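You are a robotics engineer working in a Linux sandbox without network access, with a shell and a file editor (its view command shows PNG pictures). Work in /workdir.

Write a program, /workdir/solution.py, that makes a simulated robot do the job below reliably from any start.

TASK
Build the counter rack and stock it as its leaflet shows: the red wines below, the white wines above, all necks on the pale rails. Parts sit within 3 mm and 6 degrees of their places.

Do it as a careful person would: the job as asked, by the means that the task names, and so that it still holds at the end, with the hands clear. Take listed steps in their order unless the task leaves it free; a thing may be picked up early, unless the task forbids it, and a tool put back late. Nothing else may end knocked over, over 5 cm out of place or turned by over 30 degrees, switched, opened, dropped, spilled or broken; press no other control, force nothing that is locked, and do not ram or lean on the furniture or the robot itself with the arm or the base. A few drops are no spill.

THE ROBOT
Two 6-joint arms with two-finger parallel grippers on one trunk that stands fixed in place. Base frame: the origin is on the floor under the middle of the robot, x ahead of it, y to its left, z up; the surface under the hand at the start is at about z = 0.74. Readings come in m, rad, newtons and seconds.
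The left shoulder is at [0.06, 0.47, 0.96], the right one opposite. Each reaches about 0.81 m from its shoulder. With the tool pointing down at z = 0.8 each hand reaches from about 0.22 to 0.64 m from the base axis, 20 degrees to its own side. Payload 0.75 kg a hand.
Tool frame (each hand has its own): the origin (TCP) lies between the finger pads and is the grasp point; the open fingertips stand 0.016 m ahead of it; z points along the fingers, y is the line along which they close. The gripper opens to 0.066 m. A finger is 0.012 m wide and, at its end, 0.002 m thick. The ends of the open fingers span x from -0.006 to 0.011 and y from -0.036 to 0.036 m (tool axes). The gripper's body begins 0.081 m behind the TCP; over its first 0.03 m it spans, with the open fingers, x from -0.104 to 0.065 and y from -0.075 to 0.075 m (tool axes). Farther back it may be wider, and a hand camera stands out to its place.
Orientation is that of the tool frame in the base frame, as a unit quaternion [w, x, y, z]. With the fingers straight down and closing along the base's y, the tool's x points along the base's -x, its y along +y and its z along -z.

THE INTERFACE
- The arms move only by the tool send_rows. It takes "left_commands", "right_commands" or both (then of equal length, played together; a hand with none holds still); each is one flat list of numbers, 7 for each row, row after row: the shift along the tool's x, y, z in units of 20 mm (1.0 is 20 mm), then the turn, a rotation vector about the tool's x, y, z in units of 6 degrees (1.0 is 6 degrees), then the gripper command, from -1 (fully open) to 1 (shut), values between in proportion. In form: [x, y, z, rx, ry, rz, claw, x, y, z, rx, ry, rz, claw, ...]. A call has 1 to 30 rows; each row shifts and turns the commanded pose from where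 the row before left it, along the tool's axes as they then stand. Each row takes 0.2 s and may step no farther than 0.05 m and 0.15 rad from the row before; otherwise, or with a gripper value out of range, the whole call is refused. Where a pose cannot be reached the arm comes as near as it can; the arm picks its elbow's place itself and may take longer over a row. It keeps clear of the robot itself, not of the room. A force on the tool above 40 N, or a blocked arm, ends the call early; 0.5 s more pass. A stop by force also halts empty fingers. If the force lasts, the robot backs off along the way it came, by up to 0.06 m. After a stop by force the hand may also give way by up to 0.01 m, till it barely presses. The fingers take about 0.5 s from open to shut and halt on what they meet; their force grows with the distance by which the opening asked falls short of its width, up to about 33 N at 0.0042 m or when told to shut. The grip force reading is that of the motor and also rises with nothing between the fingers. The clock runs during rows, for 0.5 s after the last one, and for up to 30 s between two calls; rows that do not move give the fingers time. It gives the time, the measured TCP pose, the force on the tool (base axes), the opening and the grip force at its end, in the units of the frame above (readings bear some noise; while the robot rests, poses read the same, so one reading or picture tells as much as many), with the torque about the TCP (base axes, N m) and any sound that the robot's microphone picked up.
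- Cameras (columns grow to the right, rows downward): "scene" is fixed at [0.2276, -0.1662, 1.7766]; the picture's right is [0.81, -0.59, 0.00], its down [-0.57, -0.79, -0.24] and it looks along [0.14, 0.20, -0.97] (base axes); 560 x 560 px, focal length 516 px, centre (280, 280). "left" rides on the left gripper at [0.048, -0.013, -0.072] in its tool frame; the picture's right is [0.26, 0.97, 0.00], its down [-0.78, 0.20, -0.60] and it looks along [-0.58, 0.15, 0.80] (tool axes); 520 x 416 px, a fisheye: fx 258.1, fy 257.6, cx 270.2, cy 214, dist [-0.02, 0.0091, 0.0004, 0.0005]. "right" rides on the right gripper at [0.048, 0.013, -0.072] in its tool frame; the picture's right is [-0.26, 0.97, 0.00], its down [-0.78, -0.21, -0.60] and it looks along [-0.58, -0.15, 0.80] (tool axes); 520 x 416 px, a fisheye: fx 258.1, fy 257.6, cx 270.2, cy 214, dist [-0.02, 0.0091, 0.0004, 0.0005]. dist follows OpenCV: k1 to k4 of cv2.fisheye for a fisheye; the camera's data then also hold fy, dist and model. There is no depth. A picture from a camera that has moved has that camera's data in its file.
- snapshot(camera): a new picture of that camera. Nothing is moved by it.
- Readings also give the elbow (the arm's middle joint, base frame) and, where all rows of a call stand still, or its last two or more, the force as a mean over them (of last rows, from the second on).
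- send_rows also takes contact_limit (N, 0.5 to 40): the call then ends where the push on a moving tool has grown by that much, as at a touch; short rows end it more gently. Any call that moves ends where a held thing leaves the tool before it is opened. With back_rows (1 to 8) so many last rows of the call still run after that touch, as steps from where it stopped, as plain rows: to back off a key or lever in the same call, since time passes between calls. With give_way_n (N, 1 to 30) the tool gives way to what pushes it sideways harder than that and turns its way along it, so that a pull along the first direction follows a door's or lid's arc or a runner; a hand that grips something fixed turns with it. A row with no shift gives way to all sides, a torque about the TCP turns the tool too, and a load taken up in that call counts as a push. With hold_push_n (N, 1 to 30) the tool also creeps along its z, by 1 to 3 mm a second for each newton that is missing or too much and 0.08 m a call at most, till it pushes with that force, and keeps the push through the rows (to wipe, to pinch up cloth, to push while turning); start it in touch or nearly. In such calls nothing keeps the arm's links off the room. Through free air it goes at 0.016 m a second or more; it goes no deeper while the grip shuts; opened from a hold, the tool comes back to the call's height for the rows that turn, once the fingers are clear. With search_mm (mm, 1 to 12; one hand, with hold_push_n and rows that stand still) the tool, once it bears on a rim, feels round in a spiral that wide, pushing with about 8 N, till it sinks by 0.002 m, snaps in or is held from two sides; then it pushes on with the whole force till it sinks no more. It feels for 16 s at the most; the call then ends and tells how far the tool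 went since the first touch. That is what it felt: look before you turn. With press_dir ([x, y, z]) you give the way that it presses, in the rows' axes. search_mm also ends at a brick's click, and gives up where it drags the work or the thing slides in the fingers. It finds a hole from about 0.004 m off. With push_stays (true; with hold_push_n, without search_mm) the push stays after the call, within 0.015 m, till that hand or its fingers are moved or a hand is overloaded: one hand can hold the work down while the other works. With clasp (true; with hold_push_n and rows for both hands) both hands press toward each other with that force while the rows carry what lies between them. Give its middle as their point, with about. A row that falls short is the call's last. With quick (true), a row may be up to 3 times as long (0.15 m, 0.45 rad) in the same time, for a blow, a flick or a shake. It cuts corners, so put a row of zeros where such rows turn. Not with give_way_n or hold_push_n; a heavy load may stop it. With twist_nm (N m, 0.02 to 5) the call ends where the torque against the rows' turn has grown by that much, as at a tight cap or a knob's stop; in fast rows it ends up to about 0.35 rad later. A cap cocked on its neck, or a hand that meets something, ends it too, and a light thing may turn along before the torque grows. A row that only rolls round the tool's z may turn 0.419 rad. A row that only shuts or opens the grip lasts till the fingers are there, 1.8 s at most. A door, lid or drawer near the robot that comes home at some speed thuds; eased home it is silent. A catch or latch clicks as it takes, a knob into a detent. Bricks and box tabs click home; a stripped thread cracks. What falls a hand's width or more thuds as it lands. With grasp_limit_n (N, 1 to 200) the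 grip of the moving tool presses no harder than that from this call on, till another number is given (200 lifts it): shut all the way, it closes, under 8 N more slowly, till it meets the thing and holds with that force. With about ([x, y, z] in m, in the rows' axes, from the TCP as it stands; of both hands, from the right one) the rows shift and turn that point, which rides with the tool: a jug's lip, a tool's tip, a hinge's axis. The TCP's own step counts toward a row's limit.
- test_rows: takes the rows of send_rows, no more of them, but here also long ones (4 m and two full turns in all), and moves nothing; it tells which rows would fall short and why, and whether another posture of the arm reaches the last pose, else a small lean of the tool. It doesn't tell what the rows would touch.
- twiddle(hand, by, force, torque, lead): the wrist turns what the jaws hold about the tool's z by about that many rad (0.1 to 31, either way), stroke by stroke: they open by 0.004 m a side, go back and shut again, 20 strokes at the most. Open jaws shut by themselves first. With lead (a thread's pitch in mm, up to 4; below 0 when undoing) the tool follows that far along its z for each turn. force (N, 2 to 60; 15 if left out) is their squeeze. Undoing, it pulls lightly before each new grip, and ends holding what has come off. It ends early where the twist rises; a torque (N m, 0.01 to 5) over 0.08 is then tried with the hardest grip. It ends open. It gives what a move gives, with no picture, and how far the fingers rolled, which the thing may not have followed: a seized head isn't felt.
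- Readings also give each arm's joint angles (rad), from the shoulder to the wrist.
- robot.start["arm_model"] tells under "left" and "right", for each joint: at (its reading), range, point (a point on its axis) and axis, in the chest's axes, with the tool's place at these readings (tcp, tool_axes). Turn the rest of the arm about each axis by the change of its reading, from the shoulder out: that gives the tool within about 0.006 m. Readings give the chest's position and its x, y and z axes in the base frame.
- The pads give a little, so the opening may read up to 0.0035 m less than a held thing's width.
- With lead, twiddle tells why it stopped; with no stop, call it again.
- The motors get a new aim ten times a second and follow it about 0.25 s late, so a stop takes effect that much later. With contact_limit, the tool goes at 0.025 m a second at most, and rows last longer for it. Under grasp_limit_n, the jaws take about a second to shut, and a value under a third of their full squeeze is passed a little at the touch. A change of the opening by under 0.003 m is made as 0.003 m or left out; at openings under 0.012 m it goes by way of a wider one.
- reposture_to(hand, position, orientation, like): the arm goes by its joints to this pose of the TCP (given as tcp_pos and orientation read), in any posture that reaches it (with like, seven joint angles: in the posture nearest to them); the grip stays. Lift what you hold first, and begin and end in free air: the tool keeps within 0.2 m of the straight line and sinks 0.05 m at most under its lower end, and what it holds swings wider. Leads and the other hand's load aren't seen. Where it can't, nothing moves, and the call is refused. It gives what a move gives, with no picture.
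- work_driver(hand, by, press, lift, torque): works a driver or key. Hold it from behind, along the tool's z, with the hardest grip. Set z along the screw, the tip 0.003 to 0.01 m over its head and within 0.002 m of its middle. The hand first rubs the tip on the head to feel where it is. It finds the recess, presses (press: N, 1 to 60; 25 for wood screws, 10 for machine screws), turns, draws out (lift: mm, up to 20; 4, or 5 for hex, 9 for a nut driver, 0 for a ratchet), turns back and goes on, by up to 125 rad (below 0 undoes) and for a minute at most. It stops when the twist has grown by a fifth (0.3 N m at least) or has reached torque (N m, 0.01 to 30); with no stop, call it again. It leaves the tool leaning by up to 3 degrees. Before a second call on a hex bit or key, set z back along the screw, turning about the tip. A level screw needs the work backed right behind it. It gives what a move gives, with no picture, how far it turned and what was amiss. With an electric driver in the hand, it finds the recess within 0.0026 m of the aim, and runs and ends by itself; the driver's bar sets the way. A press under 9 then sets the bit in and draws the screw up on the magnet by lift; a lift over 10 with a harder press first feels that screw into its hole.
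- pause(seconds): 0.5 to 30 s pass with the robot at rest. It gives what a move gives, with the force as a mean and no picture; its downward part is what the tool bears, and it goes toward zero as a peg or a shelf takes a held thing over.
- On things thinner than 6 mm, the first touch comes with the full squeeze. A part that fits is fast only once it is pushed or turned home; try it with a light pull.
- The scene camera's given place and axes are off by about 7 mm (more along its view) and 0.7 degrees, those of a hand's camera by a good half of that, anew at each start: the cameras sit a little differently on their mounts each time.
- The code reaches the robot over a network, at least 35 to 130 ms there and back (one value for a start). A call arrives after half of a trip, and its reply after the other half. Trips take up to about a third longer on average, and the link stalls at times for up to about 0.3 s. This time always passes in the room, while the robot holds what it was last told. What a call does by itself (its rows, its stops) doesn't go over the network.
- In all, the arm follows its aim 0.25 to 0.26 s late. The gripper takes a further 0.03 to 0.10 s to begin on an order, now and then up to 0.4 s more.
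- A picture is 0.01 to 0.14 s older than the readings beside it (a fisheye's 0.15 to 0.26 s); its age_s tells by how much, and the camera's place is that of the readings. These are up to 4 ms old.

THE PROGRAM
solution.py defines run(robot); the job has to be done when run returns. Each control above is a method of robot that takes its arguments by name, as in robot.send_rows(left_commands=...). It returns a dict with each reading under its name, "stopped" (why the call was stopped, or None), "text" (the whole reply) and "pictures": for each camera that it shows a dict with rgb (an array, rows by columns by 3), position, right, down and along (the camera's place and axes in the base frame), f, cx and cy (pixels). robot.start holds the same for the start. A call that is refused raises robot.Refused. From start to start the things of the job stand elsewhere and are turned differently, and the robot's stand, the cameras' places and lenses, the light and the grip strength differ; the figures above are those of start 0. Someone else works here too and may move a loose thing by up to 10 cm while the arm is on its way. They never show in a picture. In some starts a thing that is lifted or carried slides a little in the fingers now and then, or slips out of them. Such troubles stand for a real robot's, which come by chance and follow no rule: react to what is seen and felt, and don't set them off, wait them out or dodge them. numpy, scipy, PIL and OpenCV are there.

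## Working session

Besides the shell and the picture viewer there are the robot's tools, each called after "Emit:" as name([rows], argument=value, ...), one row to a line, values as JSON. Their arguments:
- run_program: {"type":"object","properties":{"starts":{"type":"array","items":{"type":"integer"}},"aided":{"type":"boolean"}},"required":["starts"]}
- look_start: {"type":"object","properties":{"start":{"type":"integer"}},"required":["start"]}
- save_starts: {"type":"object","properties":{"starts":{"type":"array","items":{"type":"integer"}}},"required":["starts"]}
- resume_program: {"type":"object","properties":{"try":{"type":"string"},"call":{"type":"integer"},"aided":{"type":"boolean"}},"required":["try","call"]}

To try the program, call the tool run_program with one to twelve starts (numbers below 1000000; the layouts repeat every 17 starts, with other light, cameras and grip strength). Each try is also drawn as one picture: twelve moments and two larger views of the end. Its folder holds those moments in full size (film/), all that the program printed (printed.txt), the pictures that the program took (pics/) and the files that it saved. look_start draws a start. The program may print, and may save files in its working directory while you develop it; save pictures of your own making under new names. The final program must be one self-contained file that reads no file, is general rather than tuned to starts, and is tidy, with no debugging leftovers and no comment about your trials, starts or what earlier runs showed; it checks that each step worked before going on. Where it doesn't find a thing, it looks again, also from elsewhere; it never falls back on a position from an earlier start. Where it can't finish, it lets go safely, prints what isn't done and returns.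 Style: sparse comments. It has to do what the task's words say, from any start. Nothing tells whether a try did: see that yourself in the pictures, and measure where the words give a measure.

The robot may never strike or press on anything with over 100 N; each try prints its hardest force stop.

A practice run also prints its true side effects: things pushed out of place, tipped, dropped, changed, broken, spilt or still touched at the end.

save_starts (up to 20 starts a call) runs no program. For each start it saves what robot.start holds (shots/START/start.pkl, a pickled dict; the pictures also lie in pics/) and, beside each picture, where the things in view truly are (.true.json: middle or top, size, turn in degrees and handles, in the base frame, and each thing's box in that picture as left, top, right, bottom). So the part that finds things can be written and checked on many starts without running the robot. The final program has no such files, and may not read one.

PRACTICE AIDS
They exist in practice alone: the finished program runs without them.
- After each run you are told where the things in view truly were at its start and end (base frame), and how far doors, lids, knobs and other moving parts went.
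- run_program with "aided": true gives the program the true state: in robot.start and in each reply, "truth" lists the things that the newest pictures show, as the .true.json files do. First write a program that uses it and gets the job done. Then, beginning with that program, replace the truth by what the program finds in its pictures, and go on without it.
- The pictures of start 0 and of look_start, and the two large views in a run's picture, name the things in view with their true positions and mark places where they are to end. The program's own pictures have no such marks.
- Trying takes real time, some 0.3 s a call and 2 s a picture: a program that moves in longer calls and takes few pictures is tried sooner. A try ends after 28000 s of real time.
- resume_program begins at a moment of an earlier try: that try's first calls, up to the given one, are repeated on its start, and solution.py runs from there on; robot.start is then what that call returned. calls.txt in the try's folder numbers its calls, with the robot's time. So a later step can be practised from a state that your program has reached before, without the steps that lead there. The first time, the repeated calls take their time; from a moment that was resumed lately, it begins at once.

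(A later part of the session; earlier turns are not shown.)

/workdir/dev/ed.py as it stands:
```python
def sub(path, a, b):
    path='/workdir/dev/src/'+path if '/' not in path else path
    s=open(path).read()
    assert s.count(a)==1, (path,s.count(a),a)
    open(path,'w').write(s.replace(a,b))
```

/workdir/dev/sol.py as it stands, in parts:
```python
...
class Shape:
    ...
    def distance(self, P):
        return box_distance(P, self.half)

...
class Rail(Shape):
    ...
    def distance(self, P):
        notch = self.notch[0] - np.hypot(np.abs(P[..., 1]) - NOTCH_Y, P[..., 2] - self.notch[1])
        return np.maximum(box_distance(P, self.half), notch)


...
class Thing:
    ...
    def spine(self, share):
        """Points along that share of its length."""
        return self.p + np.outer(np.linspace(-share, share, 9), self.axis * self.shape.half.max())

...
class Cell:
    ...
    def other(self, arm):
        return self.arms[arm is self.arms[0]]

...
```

Emit:
resume_program(try="039_start210", call=395, aided=true)

```text
start 210: the program ran to its end; ended at 746 s after 143 calls; force stops 0; side effects: none; picture: runs/042_start210/film.png
truly, at the start (base frame, m): brass rack post middle [0.537, 0.329, 0.785], turned -44.0 degrees; brass rack post middle [0.286, -0.002, 0.775], turned -156.0 degrees; brass rack post middle [0.37, -0.14, 0.785], turned 24.0 degrees; brass rack post middle [0.637, -0.166, 0.775], turned 108.0 degrees; pale neck rail middle [0.584, -0.125, 0.764], turned -90.0 degrees; dark body rail middle [0.64, 0.028, 0.76], turned 95.0 degrees; sealed red quarter bottle middle [0.415, 0.245, 0.775], turned 90.0 degrees; sealed red quarter bottle middle [0.415, 0.333, 0.775], turned 90.0 degrees; sealed white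 quarter bottle middle [0.415, -0.245, 0.775], turned 90.0 degrees; sealed white quarter bottle middle [0.415, -0.333, 0.775], turned 90.0 degrees; bottle rack base middle [0.419, 0.0, 0.77], turned -90.0 degrees; counter rack work board middle [0.459, 0.0, 0.751], turned -90.0 degrees
truly, at the end (base frame, m): brass rack post middle [0.361, 0.089, 0.812], turned -87.0 degrees; brass rack post middle [0.476, 0.089, 0.812], turned -54.0 degrees; pale neck rail middle [0.362, 0.0, 0.849], turned -90.0 degrees; dark body rail middle [0.476, 0.001, 0.849], turned 90.0 degrees; sealed red quarter bottle middle [0.417, 0.036, 0.796], turned 90.0 degrees; sealed red quarter bottle middle [0.417, -0.036, 0.796], turned 90.0 degrees; sealed white quarter bottle middle [0.417, -0.036, 0.869], turned 90.0 degrees; sealed white quarter bottle middle [0.417, 0.037, 0.869], turned 90.0 degrees; chocolate carton middle [0.384, 0.745, 0.75], turned -90.0 degrees; sealed tea tin middle [0.504, 0.745, 0.751], turned -90.0 degrees
not done, still to be set: post, post, post, post
sim 746 s, real 374 s, looks 55, troubles 0
```

```bash
cd /workdir; grep -n "JUDGE\|TAKE\|TROUBLE\|SURVEY\|PUT\|in rack" runs/042_start210/trace.txt | cut -c1-230; sed -n '/def in_rack/,$p' dev/src/45_search.py
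```

```text
19: 536.8 in rack red 0.61
20: 536.8 in rack red 0.61
21: 536.8 in rack pale 0.82
22: 536.8 in rack post 0.76
23: 536.8 in rack post 0.76
24: 536.8 in rack post 0.76
25: 536.8 in rack post 0.76
26: 536.8 SURVEY 6 re[405 -44 796] re[406 28 797] wh[404 -254 776] wh[404 -342 776] pa[350 -8 849] da[643 22 751]
27: 536.8 JUDGE red [-0.6 -0.8 0.3] 0.3 deg seated
28: 536.8 JUDGE red [-1.2 -0.6 0.3] 0.3 deg seated
29: 536.8 JUDGE pale [-0.3 0.3 0.5] 0.4 deg seated
30: 536.8 TAKE dark left cost 20.5 [0.643 0.022 0.751] -> [0.339 -0.042 0.937] grip [-15 98 -0] tool z [0.19 -0.56 -0.80] x [0.06 -0.81 0.58] 
48: 596.8 TAKE dark right cost 1.1 [0.340 -0.042 0.938] -> [0.463 -0.010 0.849] grip [0 1 12] tool z [0.05 0.63 -0.78] x [-0.93 -0.24 -0.26] giver
63: 619.5 PUT slot cost 0.7 [0.465 -0.009 0.849] tool z [0.01 0.30 -0.95]
101: 640.0 JUDGE dark [0.2 0.8 -1.8] 0.8 deg seated
102: 640.0 TAKE white right cost 3.6 [0.403 -0.342 0.776] -> [0.406 0.027 0.869] grip [-7 3 -20] tool z [0.21 0.40 -0.89] x [-0.98 0.08 -0.19] 
114: 653.8 PUT slot cost 0.6 [0.405 0.027 0.869] tool z [0.20 0.40 -0.89]
156: 675.8 JUDGE white [-0.5 -0.2 0.3] 0.7 deg seated
157: 675.8 TAKE white right cost 2.1 [0.403 -0.253 0.776] -> [0.405 -0.045 0.869] grip [-4 1 -21] tool z [0.10 0.21 -0.97] x [-0.99 0.01 -0.10] 
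169: 688.3 PUT slot cost 1.1 [0.405 -0.045 0.869] tool z [0.10 0.20 -0.97]
195: 702.9 JUDGE white [-0.1 -0.3 -0.1] 0.8 deg seated
215: 746.1 SURVEY 6 re[406 -44 796] re[406 26 796] wh[404 -44 869] wh[404 28 869] pa[349 -8 849] da[464 -8 849]
216: 746.1 JUDGE red [-0.2 -0.7 -0.5] 0.1 deg seated
217: 746.1 JUDGE red [-0.1 0.6 -0.7] 0.6 deg seated
218: 746.1 JUDGE white [-0.4 -0.6 1.0] 0.3 deg seated
219: 746.1 JUDGE white [-0.6 -0.7 0.9] 0.4 deg seated
220: 746.1 JUDGE pale [-0.1 0.8 0.0] 0.4 deg seated
221: 746.1 JUDGE dark [-0.5 0.2 0.1] 0.1 deg seated
    def in_rack(self, ghost):
        """How well the pictures show a part in or near an empty place of the rack."""
        S = spread((6, 1, 1), 1) if ghost.kind in BOTTLES else spread(1, 1)
        ghost.T = twisted(ghost.T, hunt(self.views, [ghost], self.known, S, ghost.p))
        share, count = fit(self.views, [], [(ghost, S)], blockers=self.known, reaches=(3, 2))[0][ghost]
        return share * min(count / 80, 1)

    def find(self, wanted, ghosts):
        """Finds as many of the wanted kinds as it can, the large ones first. Ghosts mark the rack's empty places."""
        found, wanted = [], list(wanted)

        def missing(kinds):
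            return any(kind in wanted for kind in kinds)

        def take(score, thing, least):
            if score > least and thing.kind in wanted and self.fits_in(thing):
                wanted.remove(thing.kind)
                found.append(thing)
                self.explain(thing)

        for kinds, attitudes in ATTITUDES:
            doubtful, tried = [], []
            for ghost in ghosts:
                if ghost.kind in kinds and ghost.kind in wanted:
                    thing = Thing(ghost.kind, ghost.T)
                    take(self.in_rack(thing), thing, 0.45)
            for lead, attitude in itertools.product(self.views, attitudes):
                misses = 0
                for T in self.proposals(lead, kinds[0], *attitude) if missing(kinds) else []:
                    new = all(norm(T[:3, 3] - other[:3, 3]) > 6 * MM for other in tried)
                    if missing(kinds) and new and misses < 3 and self.fits_in(Thing(kinds[0], T)):
                        tried.append(T)
                        doubtful.append(self.judge(kinds, T))
                        take(*doubtful[-1], 0.56)
                        misses += doubtful[-1][1] not in found
            for option in sorted(doubtful, key=lambda option: -option[0]):
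                take(*option, 0.42)
        return found
```

```bash
cd /workdir; sed -n '1,/def in_rack/p' dev/src/45_search.py
```

```text
# ---------------------------------------------------------------- finding loose parts

# The bright kind first; then ways to rest: turn, height of the middle, steps of place and of yaw, range of yaw.
ATTITUDES = ((BOTTLES, [(LYING, BOTTLE_R, 7 * MM, 6, 360)]),
             (RAILS, [(np.eye(3), RAIL_HALF[2], 5 * MM, 3, 180)]),
             (("post",), [(np.eye(3), PIN_END, 2.5 * MM, 360, 360), (LYING, POST_R, 4 * MM, 12, 180)]),
             (("post",), [(ry(78 * DEG), 15 * MM, 4 * MM, 12, 360), (LYING, 21 * MM, 4 * MM, 12, 180),
                          (ry(55 * DEG), 25 * MM, 4 * MM, 12, 360)]))


def ground(board, P):
    return np.where((np.abs(local(board.T, P)[..., :2]) < BOARD_HALF[:2]).all(-1), BOARD_Z, TABLE_Z)


def rest_spread(thing, board, shift_mm):
    """How far a resting thing may be from its pose. It may lean across the board's edge, or where it lies raised."""
    half = thing.shape.half
    turn = min(shift_mm * MM / half.max() / DEG * 0.8, 8)
    if abs(thing.axis[2]) > 0.7:
        return spread((shift_mm, shift_mm, 0.4), (0.4, 0.4, 4 * shift_mm * (thing.kind in RAILS)))
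    R = np.c_[unit(np.cross(thing.axis, EZ)), thing.axis, EZ]
    floor = ground(board, np.vstack([thing.spine(1) + side * half.min() * R[:, 0] for side in (-1, 1)]))
    if not thing.seat and (np.ptp(floor) > 0 or thing.p[2] > floor[0] + np.median(half) + 1 * MM):
        return spread((shift_mm, shift_mm, 0.4 * shift_mm), (turn, 3.5 * shift_mm * (thing.kind in RAILS), turn), R)
    return spread((shift_mm, shift_mm, 0.4), (0.3, 0.3, turn), R)


class Search:
    """Looks for loose parts in a set of pictures whose cameras are known."""

    def __init__(self, views, board, known):
        self.views, self.board, self.known = views, board, []
        for view in views:
            view.open = view.usable.copy()
            rim = np.rint(view.project(apply(board.T, rectangle(BOARD_HALF, 0, 10 * MM)[:, :3]))).astype(np.int32)
            for a, b in zip(rim, rim[1:]):
                if norm(a - b) < 40:
                    cv2.line(view.open, a.tolist(), b.tolist(), 0, 3)
            for shape, at in board.shape.members[1:]:
                view.cover(view.open, apply(board.T, shape.lines[:, :3] + at), 1)
        for thing in known:
            self.explain(thing)

    def explain(self, thing):
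        self.known.append(thing)
        for view in self.views:
            view.cover(view.open, thing.edges(view.eye)[:, :3], 1)

    def proposals(self, lead, kind, R, height, step, turn, full):
        """Distinct poses, best first, that the lead picture suggests and the others bear out."""
        shape = SHAPES[kind]
        places = grid(np.arange(0.2, 0.76, step), self.board.p[1] + np.arange(-0.56, 0.56, step), [0.0])
        places[:, 2] = ground(self.board, places) + height
        strays = (edge_maps(lead, 1.2).max(0) > 0.35) & (lead.open > 0)
        gap = lead.at(cv2.distanceTransform((~strays).astype(np.uint8), cv2.DIST_L2, 3), lead.project(places))
        places = places[(gap < (shape.half[0] + 6 * MM) * lead.f[0] / norm(places - lead.eye))
                        & (lead.at(lead.usable, lead.project(places)) > 0)]
        for thing in self.known:
            places = places[thing.distance(places) > 0.6 * shape.half[0]]
        if not len(places):
            return []
        eye = R.T @ (0.25 * EZ if height < PIN_END else np.array([0.1, 0, 0.22]))
        model = Thing(kind, np.eye(4))
        rows = model.edges(eye)
        rows = rows[~model.hides(rows[:, :3], eye)]
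        poses = frames(places, [rz(a) @ R for a in np.arange(0, full, turn) * DEG], np.float32)
        for views, count, keep in (([lead], 14, 20000), ([lead], 50, 2500), (self.views, 70, 600)):
            some = rows[np.linspace(0, len(rows) - 1, count).astype(int)]
            scores = template_scores(views, shape, some, poses, 1.2 if kind == "post" and len(views) == 1 else 2.0)
            poses = poses[np.argsort(-scores)[:keep]]
        distinct = []
        while len(poses) and len(distinct) < 8:
            distinct.append(poses[0])
            poses = poses[Thing(kind, poses[0]).distance(poses[:, :3, 3]) > 8 * MM]
        return distinct

    def colour(self, thing):
        """Its colour over the board's, as logarithms of red, green and blue."""
        P = thing.spine(0.6)
        felt = apply(self.board.T, grid(np.linspace(-0.15, 0.15, 12), np.linspace(-0.37, 0.37, 30), [0]))
        ratios = []
        for view in self.views:
            seen, around = view.visible(P, self.known), view.at(view.open, view.project(felt)) > 0
            if seen.any() and around.sum() > 10:
                ratios += list(np.log((view.at(view.smooth, view.project(P[seen])) + 8)
                                      / (np.median(view.at(view.smooth, view.project(felt[around])), 0) + 8)))
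        return np.median(ratios, 0) if ratios else np.zeros(3)

    def lower(self, thing):
        """Brings the thing to rest on what lies under it."""
        for _ in range(2):
            P = apply(thing.T, thing.shape.skin)
            gap = min(other.distance(P).min() for other in self.known + [self.board])
            felt = box_distance(local(self.board.T, P) + BOARD_HALF[2] * EZ, BOARD_HALF).min()
            thing.T = shifted(thing.T, -min(max(gap, 0), felt, P[:, 2].min() - TABLE_Z) * EZ)

    def refine(self, thing, shift_mm, seed=0):
        S = rest_spread(thing, self.board, shift_mm)
        thing.T = twisted(thing.T, hunt(self.views, [thing], self.known, S, thing.p, seed))
        marks, _ = fit(self.views, [], [(thing, S)], blockers=self.known + [self.board], reaches=(3, 2))
        share, count = marks[thing]
        return share * min(count / 25, 1)

    def named(self, kinds, T):
        return Thing(kinds[-1] if self.colour(Thing(kinds[0], T))[1] < 0 else kinds[0], T)

    def judge(self, kinds, T):
        """The part that the pictures show near this pose, and how well they show it."""
        starts = [T]
        if kinds == RAILS:
            starts = [shifted(T @ frame(R=ry(k * np.pi / 2)), s * T[:3, 0] - 3 * MM * (k % 2) * EZ)
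                      for k in (0, 1, 3, 2) for s in (0, -8 * MM, 8 * MM)][:10]
        elif kinds == BOTTLES:
            starts.append(T @ frame(R=rx(np.pi)))
        options = []
        for seed, start in enumerate(starts):
            thing = self.named(kinds, start)
            options.append((self.refine(thing, 3.5, seed), thing.T))
            if seed in (2, 6) and not 0.25 < max(score for score, _ in options) < 0.6:
                break
        thing = self.named(kinds, max(options, key=lambda option: option[0])[1])
        for shift_mm in (2, 1):
            self.lower(thing)
            score = self.refine(thing, shift_mm)
        red, green, blue = self.colour(thing)
        if thing.kind == "post":
            score += 0.15 * np.clip((red - blue - 0.8) / 0.4, -1, 0)
        elif thing.kind in RAILS:
            score += 0.15 * np.clip((red - blue - 0.3) / 0.2, -1, 0)
        elif thing.kind == "white":
            score += 0.12 + 0.2 * np.clip((0.2 - red + blue) / 0.2, -1, 0)
        return score, thing

    def fits_in(self, thing):
        return all(other.distance(thing.spine(0.55)).min() > 0.4 * thing.shape.half.min() for other in self.known)

    def relocate(self, thing):
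        """Finds a standing thing anew around its last place."""
        eye = thing.p + 0.25 * EZ
        rows = thing.shape.lines[~thing.hides(thing.edges(eye)[:, :3], eye)]
        places = thing.p + grid(*[np.arange(-125, 126, 5) * MM] * 2, [0])
        poses = frames(places, [rz(a) @ thing.T[:3, :3] for a in YAWS])
        for count, keep in ((30, 5000), (150, 8)):
            some = rows[np.linspace(0, len(rows) - 1, count).astype(int)]
            poses = poses[np.argsort(-template_scores(self.views, thing.shape, some, poses, 2.0))[:keep]]
        options = []
        for T in [thing.T, *poses]:
            copy = Thing(thing.kind, T)
            options.append((self.refine(copy, 3), copy.T))
        thing.T = max(options, key=lambda option: option[0])[1]

    def in_rack(self, ghost):
```

```bash
cd /workdir/dev; grep -n -A4 "def spine" src/*.py; cat > e3.py <<'E'
from ed import sub
sub('45_search.py','''        return all(other.distance(thing.spine(0.55)).min() > 0.4 * thing.shape.half.min() for other in self.known)
''','''        core = thing.spine(0.4 if thing.kind == "post" else 0.55)
        return all(other.distance(core).min() > 0.4 * thing.shape.half.min() for other in self.known)
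''')
E
python e3.py; ./build.sh dev
```

```text
src/20_shapes.py:207:    def spine(self, share):
src/20_shapes.py-208-        """Points along that share of its length."""
src/20_shapes.py-209-        return self.p + np.outer(np.linspace(-share, share, 9), self.axis * self.shape.half.max())
src/20_shapes.py-210-
src/20_shapes.py-211-    def edges(self, eye):
```

Emit:
resume_program(try="039_start210", call=384, aided=true)

```text
start 210: the program ran to its end; ended at 1029 s after 243 calls; force stops 0; side effects: none; picture: runs/043_start210/film.png
truly, at the start (base frame, m): brass rack post middle [0.537, 0.329, 0.785], turned -44.0 degrees; brass rack post middle [0.286, -0.002, 0.775], turned -156.0 degrees; brass rack post middle [0.37, -0.14, 0.785], turned 24.0 degrees; brass rack post middle [0.637, -0.166, 0.775], turned 108.0 degrees; pale neck rail middle [0.584, -0.125, 0.764], turned -90.0 degrees; dark body rail middle [0.64, 0.028, 0.76], turned 95.0 degrees; sealed red quarter bottle middle [0.415, 0.245, 0.775], turned 90.0 degrees; sealed red quarter bottle middle [0.415, 0.333, 0.775], turned 90.0 degrees; sealed white quarter bottle middle [0.415, -0.245, 0.775], turned 90.0 degrees; sealed white quarter bottle middle [0.415, -0.333, 0.775], turned 90.0 degrees; bottle rack base middle [0.419, 0.0, 0.77], turned -90.0 degrees; counter rack work board middle [0.459, 0.0, 0.751], turned -90.0 degrees
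truly, at the end (base frame, m): brass rack post middle [0.367, 0.102, 0.812], turned -84.0 degrees; brass rack post middle [0.505, 0.173, 0.759], turned 5.0 degrees; brass rack post middle [0.483, -0.075, 0.813], turned 164.0 degrees; pale neck rail middle [0.367, 0.014, 0.849], turned -90.0 degrees; dark body rail middle [0.504, 0.013, 0.84], turned 77.0 degrees; sealed red quarter bottle middle [0.423, 0.05, 0.796], turned 90.0 degrees; sealed red quarter bottle middle [0.423, -0.023, 0.796], turned 90.0 degrees; sealed white quarter bottle middle [0.415, -0.245, 0.776], turned 90.0 degrees; sealed white quarter bottle middle [0.415, -0.333, 0.776], turned 90.0 degrees; chocolate carton middle [0.384, 0.745, 0.75], turned -90.0 degrees
no straight way for the left arm
no place to lay the dark part down
no place to lay the dark part down
a dark part is not to be found
a dark part is not to be found
the dark part is not where it should be
a dark part is not to be found
a dark part is not to be found
a dark part is not to be found
not done, still to be set: post, post, post, dark, white, white
sim 1028 s, real 1130 s, looks 99, troubles 9
```

```bash
cd /workdir; grep -v "JUDGE\|in rack" runs/043_start210/trace.txt | sed -n 17,75p | cut -c1-230; sed -n '/def rough_joints/,$p' dev/src/40_arm.py
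```

```text
 510.8 look 6 c20 r 0.1s d[-1.5 0.4 5.2][0.0 -0.4 0.2] board 0.75 base 0.00/0
 510.8 look 7 c22 r 0.2s d[4.1 -0.8 -3.4][-0.5 0.2 0.2] board 0.56 base 0.65/111
 516.4    follow 14 miss [0.1 0.9 -1.4] [-1 1 4 5 -1 -3] F [7 -7 4] w 66.0
 516.4 SURVEY 8 re[406 -44 796] re[406 28 797] wh[404 -254 776] wh[404 -342 776] pa[350 -8 850] da[628 19 760] po[464 -97 813] po[464 81 813]
 516.4 TAKE dark left cost 11.9 [0.628 0.019 0.760] -> [0.465 -0.009 0.849] grip [0 98 7] tool z [0.20 -0.55 -0.81] x [-0.03 -0.83 0.56] 
 552.5    follow 25 miss [-0.6 -0.9 -0.0] [-2 -2 5 -1 -5 3] F [-20 9 2] w 44.9
 552.5 look 8 c26 l 0.2s d[-0.7 0.5 -0.2][0.3 0.1 0.3] board 0.64 base 0.58/213 focus 0.78/230 moved[0.5 0.9 -0.1] err[-0.2 1.2 -0.2] tilt 18
 554.6    follow 5 miss [2.4 -0.3 2.8] [-1 1 -11 11 1 -8] F [-7 3 4] w 44.9
 555.6    follow 1 miss [0.1 -1.2 2.0] [0 -2 0 -9 0 6] F [-3 1 4] w 44.9
 555.6   settled [0.6 -1.6 1.2]
 557.0    follow 3 miss [-1.2 1.2 -2.2] [2 6 -7 2 14 -6] F [-19 8 5] w 44.9
 557.0 look 9 c30 l 0.2s d[0.8 -0.5 0.3][-0.1 -0.2 0.1] board 0.75 base 0.82/34 focus 0.73/173 moved[0.0 0.1 -0.1] err[-0.1 1.3 -0.2] tilt 18
 558.3    follow 1 miss [0.2 -0.1 -0.5] [0 1 -1 -1 -1 -0] F [-7 4 4] w 44.9
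 558.3   settled [0.2 0.0 -0.5]
 559.7 grip 0.0 -> 20.0
 563.7    follow 16 miss [-2.9 1.3 -6.0] [0 6 5 3 6 4] F [5 -3 -9] w 20.0
 563.7 look 10 c34 l 0.4s d[-0.8 0.2 1.7][0.4 -0.6 -0.1] board 0.74 base 0.59/142 held 0.58/123 slid[17.3 4.2 -19.5][17.1 4.0 13.8] err[-0.6 -0.4 3.6] tilt 18
 563.7 PUT slot cost 1.6 [0.465 -0.009 0.849] tool z [-0.10 -0.54 -0.84]
 568.2    follow 15 miss [0.7 -0.8 -0.8] [-2 1 1 0 -9 5] F [-1 1 2] w 20.0
 568.2 look 11 c36 l 0.2s d[0.3 -0.2 0.0][-0.1 0.6 -0.2] board 0.73 base 0.64/172 held 0.77/127 slid[-0.7 0.0 0.6][-0.0 -1.0 0.0] err[0.2 0.5 0.6] tilt 1
 568.2   OFF [0.0 -0.3 42.3 1.3 -0.3 45.0] miss 2.4 turn 0.9 aside [0.0 0.0]
 568.2   LINE UP
 570.3    follow 5 miss [1.0 -0.7 0.7] [-1 0 -3 3 -3 -5] F [3 -2 4] w 20.0
 570.3 look 12 c38 l 0.3s d[-0.5 -0.3 -0.1][0.1 0.1 -0.2] board 0.72 base 0.59/188 held 0.79/127 slid[0.1 -0.1 -0.1][-0.0 0.1 -0.1] err[0.1 -0.0 1.4] tilt 1
 570.3   OFF [0.9 -0.9 28.3 0.4 -0.9 28.4] miss 2.4 turn 0.2 aside [0.0 0.0]
 570.3   STEP 23.9 push 0.0
 571.6    follow 1 miss [0.4 1.0 0.0] [0 -1 0 8 0 0] F [-0 1 2] w 20.0
 571.6 look 13 c40 l 0.2s d[0.1 -0.1 0.1][-0.0 0.1 0.1] board 0.73 base 0.59/199 held 0.79/126 slid[-0.0 0.0 0.1][0.0 0.0 0.0] err[0.7 -0.2 0.4] tilt 1
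 571.6   OFF [0.1 1.1 22.3 0.4 1.1 24.4] miss 2.1 turn 0.7 aside [0.0 0.0]
 571.6   STEP 19.9 push 0.0
 572.9    follow 1 miss [-0.3 0.6 -0.9] [0 1 0 4 2 2] F [-4 2 4] w 20.0
 572.9 look 14 c42 l 0.3s d[-0.2 0.3 -0.5][0.1 0.1 0.0] board 0.73 base 0.59/199 held 0.77/127 slid[-0.2 0.0 0.2][-0.1 -0.3 -0.0] err[-0.5 0.7 0.8] tilt 1
 572.9   OFF [-1.6 1.0 16.4 -0.6 1.0 19.2] miss 3.4 turn 1.0 aside [0.0 0.0]
 572.9   STEP 15.5 push 0.0
 574.2    follow 1 miss [-0.4 -0.8 -0.7] [0 4 -3 -5 4 -1] F [4 -2 2] w 20.0
 574.2 look 15 c44 l 0.3s d[0.7 -0.3 0.8][-0.1 -0.3 -0.0] board 0.71 base 0.60/190 held 0.78/127 slid[0.0 -0.0 -0.1][-0.1 0.0 -0.1] err[0.0 -0.1 1.2] tilt 0
 574.2   OFF [0.7 -1.0 16.3 0.3 -1.0 16.1] miss 2.2 turn 0.1 aside [0.0 0.0]
 576.0    follow 3 miss [-1.2 0.2 -0.8] [-1 -1 4 1 -1 1] F [1 -1 -8] w 20.0
 576.0 look 16 c46 l 0.2s d[-0.5 -0.2 -0.6][-0.0 0.1 -0.1] board 0.73 base 0.60/195 held 0.79/127 slid[0.0 -0.1 0.0][0.0 -0.0 -0.0] err[-0.5 0.7 0.2] tilt 1
 576.0   OFF [-2.2 -0.1 26.0 -1.9 -0.1 26.5] miss 3.9 turn 0.2 aside [0.0 0.0]
 576.0   STEP 22.0 push 0.0
 577.3    follow 1 miss [-0.8 0.5 0.1] [0 -2 3 1 1 -6] F [-12 9 2] w 20.0
 577.3 look 17 c48 l 0.3s d[0.0 0.4 0.7][-0.0 0.0 0.0] board 0.73 base 0.59/195 held 0.80/127 slid[0.0 0.0 -0.0][-0.0 0.0 -0.0] err[0.3 0.4 0.6] tilt 1
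 577.3   OFF [0.1 0.7 21.7 -0.7 0.7 23.5] miss 1.7 turn 0.6 aside [0.0 0.0]
 577.3   STEP 19.0 push 0.0
 578.6    follow 1 miss [0.3 -0.2 -0.3] [0 2 -2 0 0 7] F [-7 5 2] w 20.0
 578.6 look 18 c50 l 0.2s d[-0.0 0.0 -0.3][0.0 0.0 0.0] board 0.70 base 0.57/192 held 0.78/127 slid[0.1 -0.0 -0.2][0.1 0.2 0.0] err[0.5 0.7 0.7] tilt 1
 578.6   OFF [-0.7 -0.0 18.0 0.5 -0.1 19.4] miss 1.2 turn 0.6 aside [0.0 0.0]
 578.6   STEP 15.5 push 0.0
 579.9    follow 1 miss [-0.3 0.0 -0.2] [0 2 -4 2 6 -7] F [-12 8 1] w 20.0
 579.9 look 19 c52 l 0.2s d[0.2 -0.0 -0.0][0.0 -0.1 -0.0] board 0.71 base 0.59/195 held 0.76/127 slid[-0.2 0.0 0.3][-0.1 -0.2 -0.0] err[0.7 -0.0 0.9] tilt 2
 579.9   OFF [-0.0 0.4 13.3 0.0 0.4 16.4] miss 0.8 turn 1.0 aside [0.0 0.0]
 579.9   SINK
 579.9   STEP 11.7 push 0.0
 581.3    follow 1 miss [0.1 0.4 0.1] [0 -1 0 3 0 -1] F [-6 4 2] w 20.2
 581.3 look 20 c54 l 0.2s d[0.2 0.0 0.1][-0.0 -0.0 0.1] board 0.72 base 0.58/199 held 0.77/128 slid[-0.3 0.1 0.2][-0.0 -0.4 0.0] err[-0.1 0.1 -0.0] tilt 2
 581.3   OFF [0.3 0.6 9.9 -0.2 0.6 14.1] miss 1.3 turn 1.4 aside [0.0 0.0]
 581.3   STEP 9.4 push 0.0
 582.6    follow 1 miss [1.7 -1.8 3.3] [0 0 -10 -3 4 -4] F [7 -4 4] w 20.0
    def rough_joints(self, T):
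        return wrapped(self.chain.solve(frame(-self.calibration.shift) @ T) - self.calibration.offsets)

    def joints_for(self, T):
        q = self.rough_joints(T)
        for _ in range(3):
            J = self.chain.jacobian(q + self.calibration.offsets)
            q = q + np.linalg.solve(J.T @ J + 1e-5 * np.eye(6), J.T @ twist(self.pose_at(q), T))
        return q

    def strain(self, T, load):
        """How awkward the poses are for the arm; infinite if out of reach.

        With a load on a nearly straight arm, the joints' friction alone reads as an overload.
        """
        q = self.rough_joints(T)
        room = np.stack([(HIGH[1] - 0.02 - q[..., 1]) / 0.06, (q[..., 2] - 0.55 - 0.35 * load) / 0.14,
                         (2.6 - q[..., 2]) / 0.15, (q[..., 4] - 0.2) / 0.15, (2.1 - q[..., 4]) / 0.1,
                         (2.0 - np.abs(q[..., 3])) / 0.3, (2.9 - np.abs(q[..., 5])) / 0.1,
                         (1.7 - np.abs(q[..., 0])) / 0.1], -1)
        cost = 2 * np.exp(-np.maximum(room, 0)).sum(-1) + 0.1 * q[..., 3] ** 2 + 0.03 * q[..., 5] ** 2
        return np.where(room.min(-1) > 0, cost, np.inf)

    def within_reach(self, T):
        """The pose, drawn toward the shoulder as far as need be."""
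        inward = unit((self.chain.shoulder - T[:3, 3] + TOOL * T[:3, 2]) * (1, 1, 0))
        options = np.array([shifted(T, d * inward) for d in np.arange(0, 0.3, 0.01)])
        return options[(self.strain(options, self.load) + 0.15 * np.arange(30)).argmin()]

    def limbs(self, q):
        """Clouds of points whose hulls hold the turret, the upper arm, the forearm and the hand."""
        T, _, joints = self.chain.links(q + self.calibration.offsets)
        ball = 55 * MM * unit(grid(*[[-1.0, 0, 1]] * 3))
        ends = (joints[0] - 0.12 * EZ, joints[0], joints[2], joints[3])
        clouds = [np.vstack([a + ball, b + ball]) for a, b in zip(ends, ends[1:])] + [apply(T, hand_points(self.width))]
        return [P + self.calibration.shift for P in clouds]

    def order(self, control, **arguments):
        try:
            reply = control(**arguments)
        except self.robot.Refused as refusal:
            raise Trouble("a move of the %s arm was refused: %s" % (self.name, refusal))
        self.read(reply)
        if reply["stopped"]:
            self.aim = self.q.copy()
            self.drive.restart(self.q, 6, 1.2)
            raise Trouble("the %s arm was stopped: %s" % (self.name, reply["stopped"].split(": ")[-1].split(";")[0]))

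    def reposture(self, q):
        """Goes by the joints; rows can't be relied on to bend a straight elbow."""
        T = self.chain.pose(q)
        self.order(self.robot.reposture_to, hand=self.name, position=T[:3, 3].tolist(),
                   orientation=np.roll(Rotation.from_matrix(T[:3, :3]).as_quat(), 1).tolist(),
                   like=np.insert(q * self.signs, 2, 0).tolist())
        self.aim = q
        self.drive.restart(q, 3, 0.5)

    def send(self, aims):
        """Plays commanded joint angles, one row for each."""
        rows = []
        T = self.chain.pose(self.aim)
        claw = float(np.clip(1 - 2 * self.opening / FULL_WIDTH, -1, 1))
        for aim in aims:
            goal = self.chain.pose(aim)
            d = twist(T, goal)
            count = int(max(norm(d[:3]) / 0.048, norm(d[3:]) / 0.145)) + 1
            for _ in range(count):
                R = T[:3, :3]
                rows += [*(R.T @ d[:3] / count / 0.02), *(R.T @ d[3:] / count / (6 * DEG)), claw]
                T = twisted(T, d / count)
        for i in range(0, len(rows), 210):
            self.order(self.robot.send_rows, **{self.name + "_commands": [float(v) for v in rows[i:i + 210]]})
        self.aim = np.array(aims[-1])
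        if self.emptied:
            raise Trouble("the %s part has slipped out" % self.held.kind)

    def follow(self, path, rest=1, free=True, push=0.0):
        """Takes the joints along the path of readings, leading each by its friction. push counts in bottle weights."""
        middle, forward = (self.drive.trail(self.q, way, self.load) for way in (0, 1))
        way = np.clip((self.q - self.aim - middle) / (forward - middle), -1, 1)
        anchor, before, aims = self.q.copy(), self.q.copy(), []
        for q in path:
            going = np.abs(q - anchor) > 0.0012
            way = np.where(going, np.sign(q - anchor), 0.7 * way)
            anchor[going] = q[going]
            aims.append(np.clip(q - self.drive.trail(q, way, self.load - push), LOW, HIGH))
        self.way = way
        self.send(aims + aims[-1:] * rest)
        if free:
            sliding = (np.abs(way) == 1) | (np.abs(self.q - path[-1]) > 0.004)
            way = np.where(np.abs(way) == 1, way, np.sign(self.q - before))
            self.drive.learn(self.q, way, self.load, self.q - self.aim, sliding, norm(self.q - before))

    def slowness(self, elbow):
        return 1 + 4 * bool(self.held) * np.clip((0.9 + 0.3 * self.load - elbow) / 0.2, 0, 1)

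    def glide(self, T, step=8 * MM, **options):
        """A straight, slow move of the tool."""
        start, goal = self.T, self.joints_for(T)
        d = twist(start, T)
        step = min(step, 8 * MM / self.slowness(self.q[2]))
        count = int(max(norm(d[:3]) / step, norm(d[3:]) / (6 * step))) + 1
        shares = np.arange(1, count + 1) / count
        ends = wrapped(self.q - self.rough_joints(start)), wrapped(goal - self.rough_joints(T))
        path = [self.rough_joints(between(start, T, s)) + (1 - s) * ends[0] + s * ends[1] for s in shares]
        if np.abs(np.diff([self.q] + path, axis=0)).max() > 0.6:
            raise Trouble("no straight way for the %s arm" % self.name)
        self.follow(path, **options)

    def sweep(self, stations):
        """A move in joint space through the stations, eased at both ends and slow where it carries at a stretch."""
        path = np.vstack([np.linspace(a, b, 12) for a, b in zip([self.q] + stations, stations)])
        places = np.array([self.chain.pose(q)[:3, 3] for q in path])
        lengths = np.maximum(norm(np.diff(places, axis=0)) / 0.035, np.abs(np.diff(path, axis=0)).max(1) / 0.1) + 1e-6
        marks = np.r_[0, np.cumsum(lengths * self.slowness(path[1:, 2]))]
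        count = int(marks[-1]) + 3
        pace = np.minimum(np.minimum(np.arange(1, count + 1), np.arange(count, 0, -1)), 2.5)
        progress = np.cumsum(pace) / pace.sum() * marks[-1]
        self.follow(np.array([np.interp(progress, marks, column) for column in path.T]).T, rest=2)

    def nudge(self, T, points, tolerance, **options):
        """A short move that takes the tool's points to where the pose T has them.

        A joint stays still where it would add more scatter than it mends; turning back scatters most.
        """
        now = self.T
        J = self.chain.jacobian(self.q + self.calibration.offsets)
        A = np.vstack([(J[:3] + np.cross(J[3:].T, P - now[:3, 3]).T) / tolerance[:, None]
                       for P in apply(now, points)] + [J[3:] / (1.3 * DEG)])
        b = np.r_[((apply(T, points) - apply(now, points)) / tolerance).ravel(), twist(now, T)[3:] / (1.3 * DEG)]
        choices = []
        for used in itertools.product((0, 1), repeat=6):
            B = A * used
            dq = np.linalg.solve(B.T @ B + 100 * np.eye(6), B.T @ b)
            scatter = B * (0.0019 - 0.0007 * np.sign(dq) * self.way)
            choices.append((((B @ dq - b) ** 2).sum() + (scatter ** 2).sum(), dq))
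        self.follow([self.q + min(choices, key=lambda choice: choice[0])[1]], **options)

    def settle(self, T, tolerance, tries):
        """Nudges the pads to where the pose has them."""
        for _ in range(tries):
            if norm((apply(T, PAD) - apply(self.T, PAD)) / tolerance) > 1:
                self.nudge(T, [PAD], tolerance)

    def grip(self, opening):
        self.opening = opening
        self.send([self.aim] * 3)
```

View /workdir/runs/043_start210/film.png

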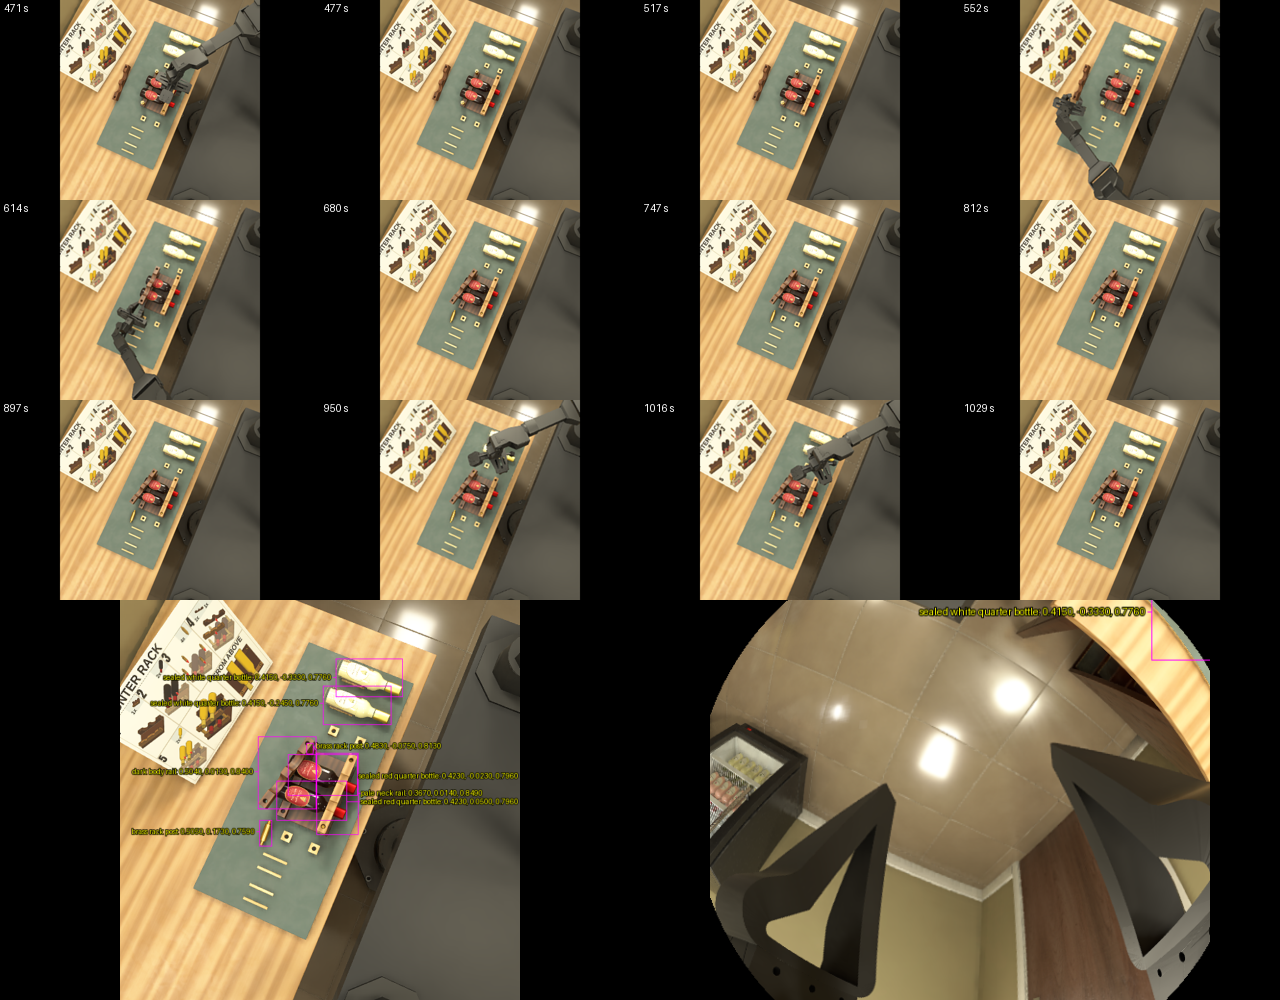

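```bash
cd /workdir; grep -v "JUDGE\|in rack" runs/043_start210/trace.txt | sed -n 75,175p | sed -e 's/ c[0-9]* l [0-9.]*s d\[.*\] board//' | cut -c1-150
```

```text
 582.6    follow 1 miss [1.7 -1.8 3.3] [0 0 -10 -3 4 -4] F [7 -4 4] w 20.0
 582.6 look 21 0.72 base 0.59/185 held 0.76/128 slid[0.0 -0.1 0.1][-0.1 0.0 -0.1] err[-0.0 0.2 0.2] tilt 1
 582.6   OFF [1.5 -1.4 11.5 1.3 -1.5 12.8] miss 3.8 turn 0.4 aside [0.0 0.0]
 582.6   STEP 7.1 push 0.0
 583.9    follow 1 miss [1.7 -2.2 4.6] [0 -5 -3 -10 -4 1] F [6 -2 5] w 20.0
 583.9 look 22 0.73 base 0.59/172 held 0.77/130 slid[-0.5 -0.1 1.1][-0.0 -0.7 -0.1] err[0.5 0.2 0.4] tilt 1
 583.9   OFF [3.7 -2.5 11.9 2.5 -2.5 13.0] miss 8.2 turn 0.5 aside [0.0 0.0]
 583.9   RESTED lean [3.3 -2.6]
 583.9   SUNK 13.0
 583.9   LINE UP
 585.8    follow 4 miss [1.1 1.3 0.2] [3 -1 0 2 -0 2] F [11 -6 -6] w 20.0
 585.8 look 23 0.72 base 0.59/185 held 0.75/139 slid[0.2 -0.2 -0.1][-0.0 0.1 -0.1] err[0.3 0.5 0.6] tilt 1
 585.8   OFF [0.9 0.7 27.6 0.8 0.7 27.6] miss 2.8 turn 0.1 aside [0.0 -0.5]
 585.8   STEP 23.1 push 0.0
 587.0    follow 1 miss [-0.5 -0.1 -0.0] [0 0 0 -2 2 3] F [-2 2 2] w 20.0
 587.0 look 24 0.72 base 0.58/184 held 0.76/139 slid[0.1 -0.1 0.1][-0.0 0.0 -0.1] err[0.8 0.1 0.7] tilt 1
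 587.0   OFF [-0.9 -0.8 24.3 -1.0 -0.8 23.1] miss 1.8 turn 0.4 aside [0.0 -0.5]
 587.0   STEP 19.8 push 0.0
 588.3    follow 1 miss [0.7 -0.2 -2.5] [0 5 0 -2 -6 -0] F [1 -1 2] w 20.0
 588.3 look 25 0.72 base 0.59/182 held 0.77/139 slid[0.0 -0.0 0.1][0.0 0.0 -0.0] err[-1.0 0.1 1.2] tilt 1
 588.3   OFF [0.6 -0.7 17.5 -0.0 -0.7 16.8] miss 1.2 turn 0.3 aside [0.0 -0.5]
 588.3   STEP 15.5 push 0.0
 589.6    follow 1 miss [1.0 -0.3 1.4] [0 -3 0 0 -4 1] F [1 -0 3] w 20.0
 589.6 look 26 0.73 base 0.58/180 held 0.74/139 slid[0.0 -0.1 -0.0][0.1 0.0 -0.0] err[0.4 -0.0 1.3] tilt 1
 589.6   OFF [2.3 -0.9 17.9 1.4 -0.9 16.8] miss 4.3 turn 0.4 aside [0.0 -0.5]
 589.6   STEP 15.5 push 0.0
 590.8    follow 1 miss [-0.3 0.1 0.1] [0 -0 0 0 2 -3] F [-5 3 2] w 20.0
 590.8 look 27 0.73 base 0.58/187 held 0.75/139 slid[-0.3 0.0 0.2][-0.0 -0.3 0.1] err[0.3 0.3 0.9] tilt 1
 590.8   OFF [-0.4 -0.5 14.8 -0.3 -0.5 15.1] miss 0.8 turn 0.2 aside [0.0 -0.5]
 590.8   SINK
 590.8   STEP 10.6 push 0.0
 592.2    follow 1 miss [0.9 0.4 2.9] [2 -4 -2 0 4 2] F [-12 8 4] w 20.2
 592.2 look 28 0.74 base 0.60/184 held 0.75/139 slid[0.2 0.0 -0.1][-0.0 0.2 -0.1] err[0.4 -0.3 1.1] tilt 1
 592.2   OFF [0.7 -1.2 15.4 0.8 -1.2 14.8] miss 1.9 turn 0.3 aside [0.0 -0.5]
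 592.2   RESTED lean [0.7 -0.5]
 592.2   SUNK 15.4
 592.2   LINE UP
 594.0    follow 4 miss [-0.6 -0.9 1.3] [-1 -0 -3 -3 5 1] F [16 -9 -5] w 20.0
 594.0 look 29 0.71 base 0.61/189 held 0.76/138 slid[-0.6 -0.1 0.5][-0.1 -0.7 -0.0] err[0.2 0.6 -0.5] tilt 1
 594.0   OFF [-2.0 0.9 25.6 -0.9 0.9 27.4] miss 3.7 turn 0.7 aside [0.0 1.5]
 594.0   STEP 22.9 push 0.0
 595.3    follow 1 miss [-0.5 -0.1 -0.2] [0 0 1 -2 1 2] F [14 -8 -4] w 20.0
 595.3 look 30 0.71 base 0.58/187 held 0.74/138 slid[0.0 -0.0 0.1][0.0 -0.0 -0.0] err[0.1 0.0 0.9] tilt 1
 595.3   OFF [-0.4 1.3 23.3 -0.3 1.3 24.4] miss 0.7 turn 0.4 aside [0.0 1.5]
 595.3   STEP 19.9 push 0.0
 596.6    follow 1 miss [0.7 -0.1 -0.2] [0 0 1 -1 -5 -4] F [13 -8 -4] w 20.0
 596.6 look 31 0.72 base 0.58/182 held 0.72/138 slid[0.2 -0.0 0.1][0.0 0.2 -0.0] err[0.2 0.3 1.9] tilt 1
 596.6   OFF [1.6 1.5 20.2 0.2 1.5 19.6] miss 2.9 turn 0.5 aside [0.0 1.5]
 596.6   STEP 15.7 push 0.0
 597.9    follow 1 miss [0.9 0.2 -0.1] [0 -1 2 1 -6 -1] F [-3 2 2] w 20.0
 597.9 look 32 0.71 base 0.59/182 held 0.71/138 slid[0.3 -0.1 -0.2][0.0 0.4 -0.0] err[0.7 0.1 1.9] tilt 2
 597.9   OFF [2.2 1.2 17.7 0.9 1.2 16.1] miss 4.0 turn 0.7 aside [0.0 1.5]
 597.9   STEP 15.5 push 0.0
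 599.2    follow 1 miss [-1.0 -1.0 1.4] [-2 -3 2 -2 0 2] F [4 -2 4] w 20.0
 599.2 look 33 0.72 base 0.60/186 held 0.69/138 slid[-0.6 0.0 0.5][-0.0 -0.7 0.0] err[0.3 0.4 1.2] tilt 2
 599.2   OFF [-0.1 1.6 15.0 0.4 1.6 15.3] miss 0.8 turn 0.6 aside [0.0 1.5]
 599.2   SINK
 599.2   STEP 10.8 push 0.0
 600.6    follow 1 miss [0.8 0.7 0.7] [2 -1 0 -1 0 -0] F [-1 1 2] w 20.2
 600.6 look 34 0.72 base 0.57/184 held 0.71/137 slid[-0.3 0.2 0.4][-0.1 -0.4 0.0] err[-0.0 0.2 0.4] tilt 1
 600.6   OFF [-0.3 1.5 10.6 -0.3 1.5 12.1] miss 0.5 turn 0.5 aside [0.0 1.5]
 600.6   STEP 7.6 push 0.0
 601.9    follow 1 miss [0.1 -1.0 1.7] [0 -2 0 -7 0 2] F [-2 1 4] w 20.0
 601.9 look 35 0.73 base 0.58/179 held 0.68/136 slid[0.0 -0.0 0.3][-0.1 -0.1 -0.0] err[0.7 0.6 0.6] tilt 1
 601.9   OFF [0.8 1.0 10.1 -0.1 1.0 11.2] miss 1.7 turn 0.4 aside [0.0 1.5]
 601.9   STEP 5.3 push 0.0
 603.2    follow 1 miss [-0.2 -1.0 4.4] [0 -7 0 -5 4 -2] F [-8 5 7] w 20.2
 603.2 look 36 0.72 base 0.58/180 held 0.70/139 slid[-0.0 0.2 0.2][0.0 -0.2 0.1] err[0.3 0.0 0.2] tilt 1
 603.2   OFF [-0.0 0.3 9.7 -0.1 0.3 10.6] miss 2.2 turn 0.3 aside [0.0 1.5]
 603.2   RESTED lean [0.5 -1.1]
 603.2   SUNK 10.6
 603.2   LINE UP
 605.4    follow 5 miss [-3.5 -2.1 -3.4] [-7 5 1 4 1 -13] F [2 -4 -9] w 19.8
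 605.4 look 37 0.73 base 0.59/182 held 0.74/144 slid[-4.3 -2.3 7.4][0.9 -5.6 -1.1] err[0.5 0.3 0.7] tilt 7
 605.4   OFF [-1.0 0.5 5.2 -3.4 -0.5 24.4] miss 7.1 turn 6.2 aside [0.0 1.5]
 605.4   STEP 19.9 push 0.0
 606.7    follow 1 miss [-2.3 -2.6 2.0] [-5 -2 -2 -0 6 3] F [11 -9 -4] w 19.8
 606.7 look 38 0.72 base 0.57/194 held 0.67/148 slid[-3.8 -1.0 6.1][0.5 -4.3 -0.5] err[0.3 -0.4 1.3] tilt 7
 606.7   OFF [-2.0 0.3 7.5 -1.8 -0.4 23.1] miss 4.7 turn 5.0 aside [0.0 1.5]
 606.7   STEP 18.6 push 0.0
 608.1    follow 1 miss [-0.7 -2.1 0.1] [-5 0 -3 3 -3 4] F [2 -3 2] w 19.8
 608.1 look 39 0.74 base 0.58/177 held 0.69/157 slid[-4.5 -0.3 4.8][0.0 -4.4 -0.2] err[-0.4 -0.2 0.8] tilt 6
 608.1   OFF [0.1 1.4 4.4 0.7 0.8 19.2] miss 1.7 turn 4.8 aside [0.0 1.5]
 608.1   STEP 15.5 push 0.0
 609.5    follow 1 miss [-1.2 0.1 -1.6] [-1 1 2 3 0 -3] F [3 -2 2] w 19.8
 609.5 look 40 0.75 base 0.57/161 held 0.69/163 slid[-3.1 -0.2 3.2][0.1 -3.0 -0.1] err[-0.4 -0.4 -0.2] tilt 4
 609.5   OFF [0.5 2.8 4.3 0.1 2.4 15.3] miss 2.5 turn 3.5 aside [0.0 1.5]
 611.2    follow 3 miss [-1.9 -2.9 -0.7] [-7 1 1 -5 -4 -4] F [15 -10 -9] w 19.8
 611.2 look 41 0.74 base 0.60/144 held 0.70/192 slid[-8.9 -1.7 7.8][1.1 -7.5 -0.4] err[-0.1 -0.2 0.4] tilt 8
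 611.2   OFF [-1.2 -0.5 3.9 -1.8 -2.0 27.2] miss 7.2 turn 7.5 aside [0.0 1.5]
 611.2   STEP 22.7 push 0.0
 612.6    follow 1 miss [-3.7 -3.9 -0.7] [-9 4 -6 7 6 -2] F [1 -4 2] w 19.8
 612.6 look 42 0.72 base 0.61/113 held 0.48/199 slid[-2.8 -1.8 2.9][0.8 -2.8 -0.5] err[1.1 -1.3 5.6] tilt 7
 612.6   OFF [0.1 -1.2 15.2 -0.7 -1.5 26.0] miss 5.6 turn 3.5 aside [0.0 1.5]
 612.6   STEP 21.5 push 0.0
 614.0    follow 1 miss [-1.0 -1.7 0.3] [-5 -2 2 -1 -6 0] F [2 -4 2] w 19.8
 614.0 look 43 0.75 base 0.61/101 held 0.72/214 slid[-7.9 0.0 4.5][0.2 -5.4 0.1] err[0.2 -0.7 0.1] tilt 6
 614.0   OFF [-2.0 1.2 4.6 -0.6 0.4 21.8] miss 3.8 turn 5.6 aside [0.0 1.5]
 614.0   STEP 17.3 push 0.0
 615.2    follow 1 miss [-2.2 -0.6 -0.8] [-3 -2 5 3 -2 -3] F [-2 -2 2] w 19.8
 615.2 look 44 0.75 base 0.64/79 held 0.71/229 slid[-5.1 0.2 2.7][-0.1 -3.7 0.1] err[-0.3 -1.1 -0.1] tilt 5
```

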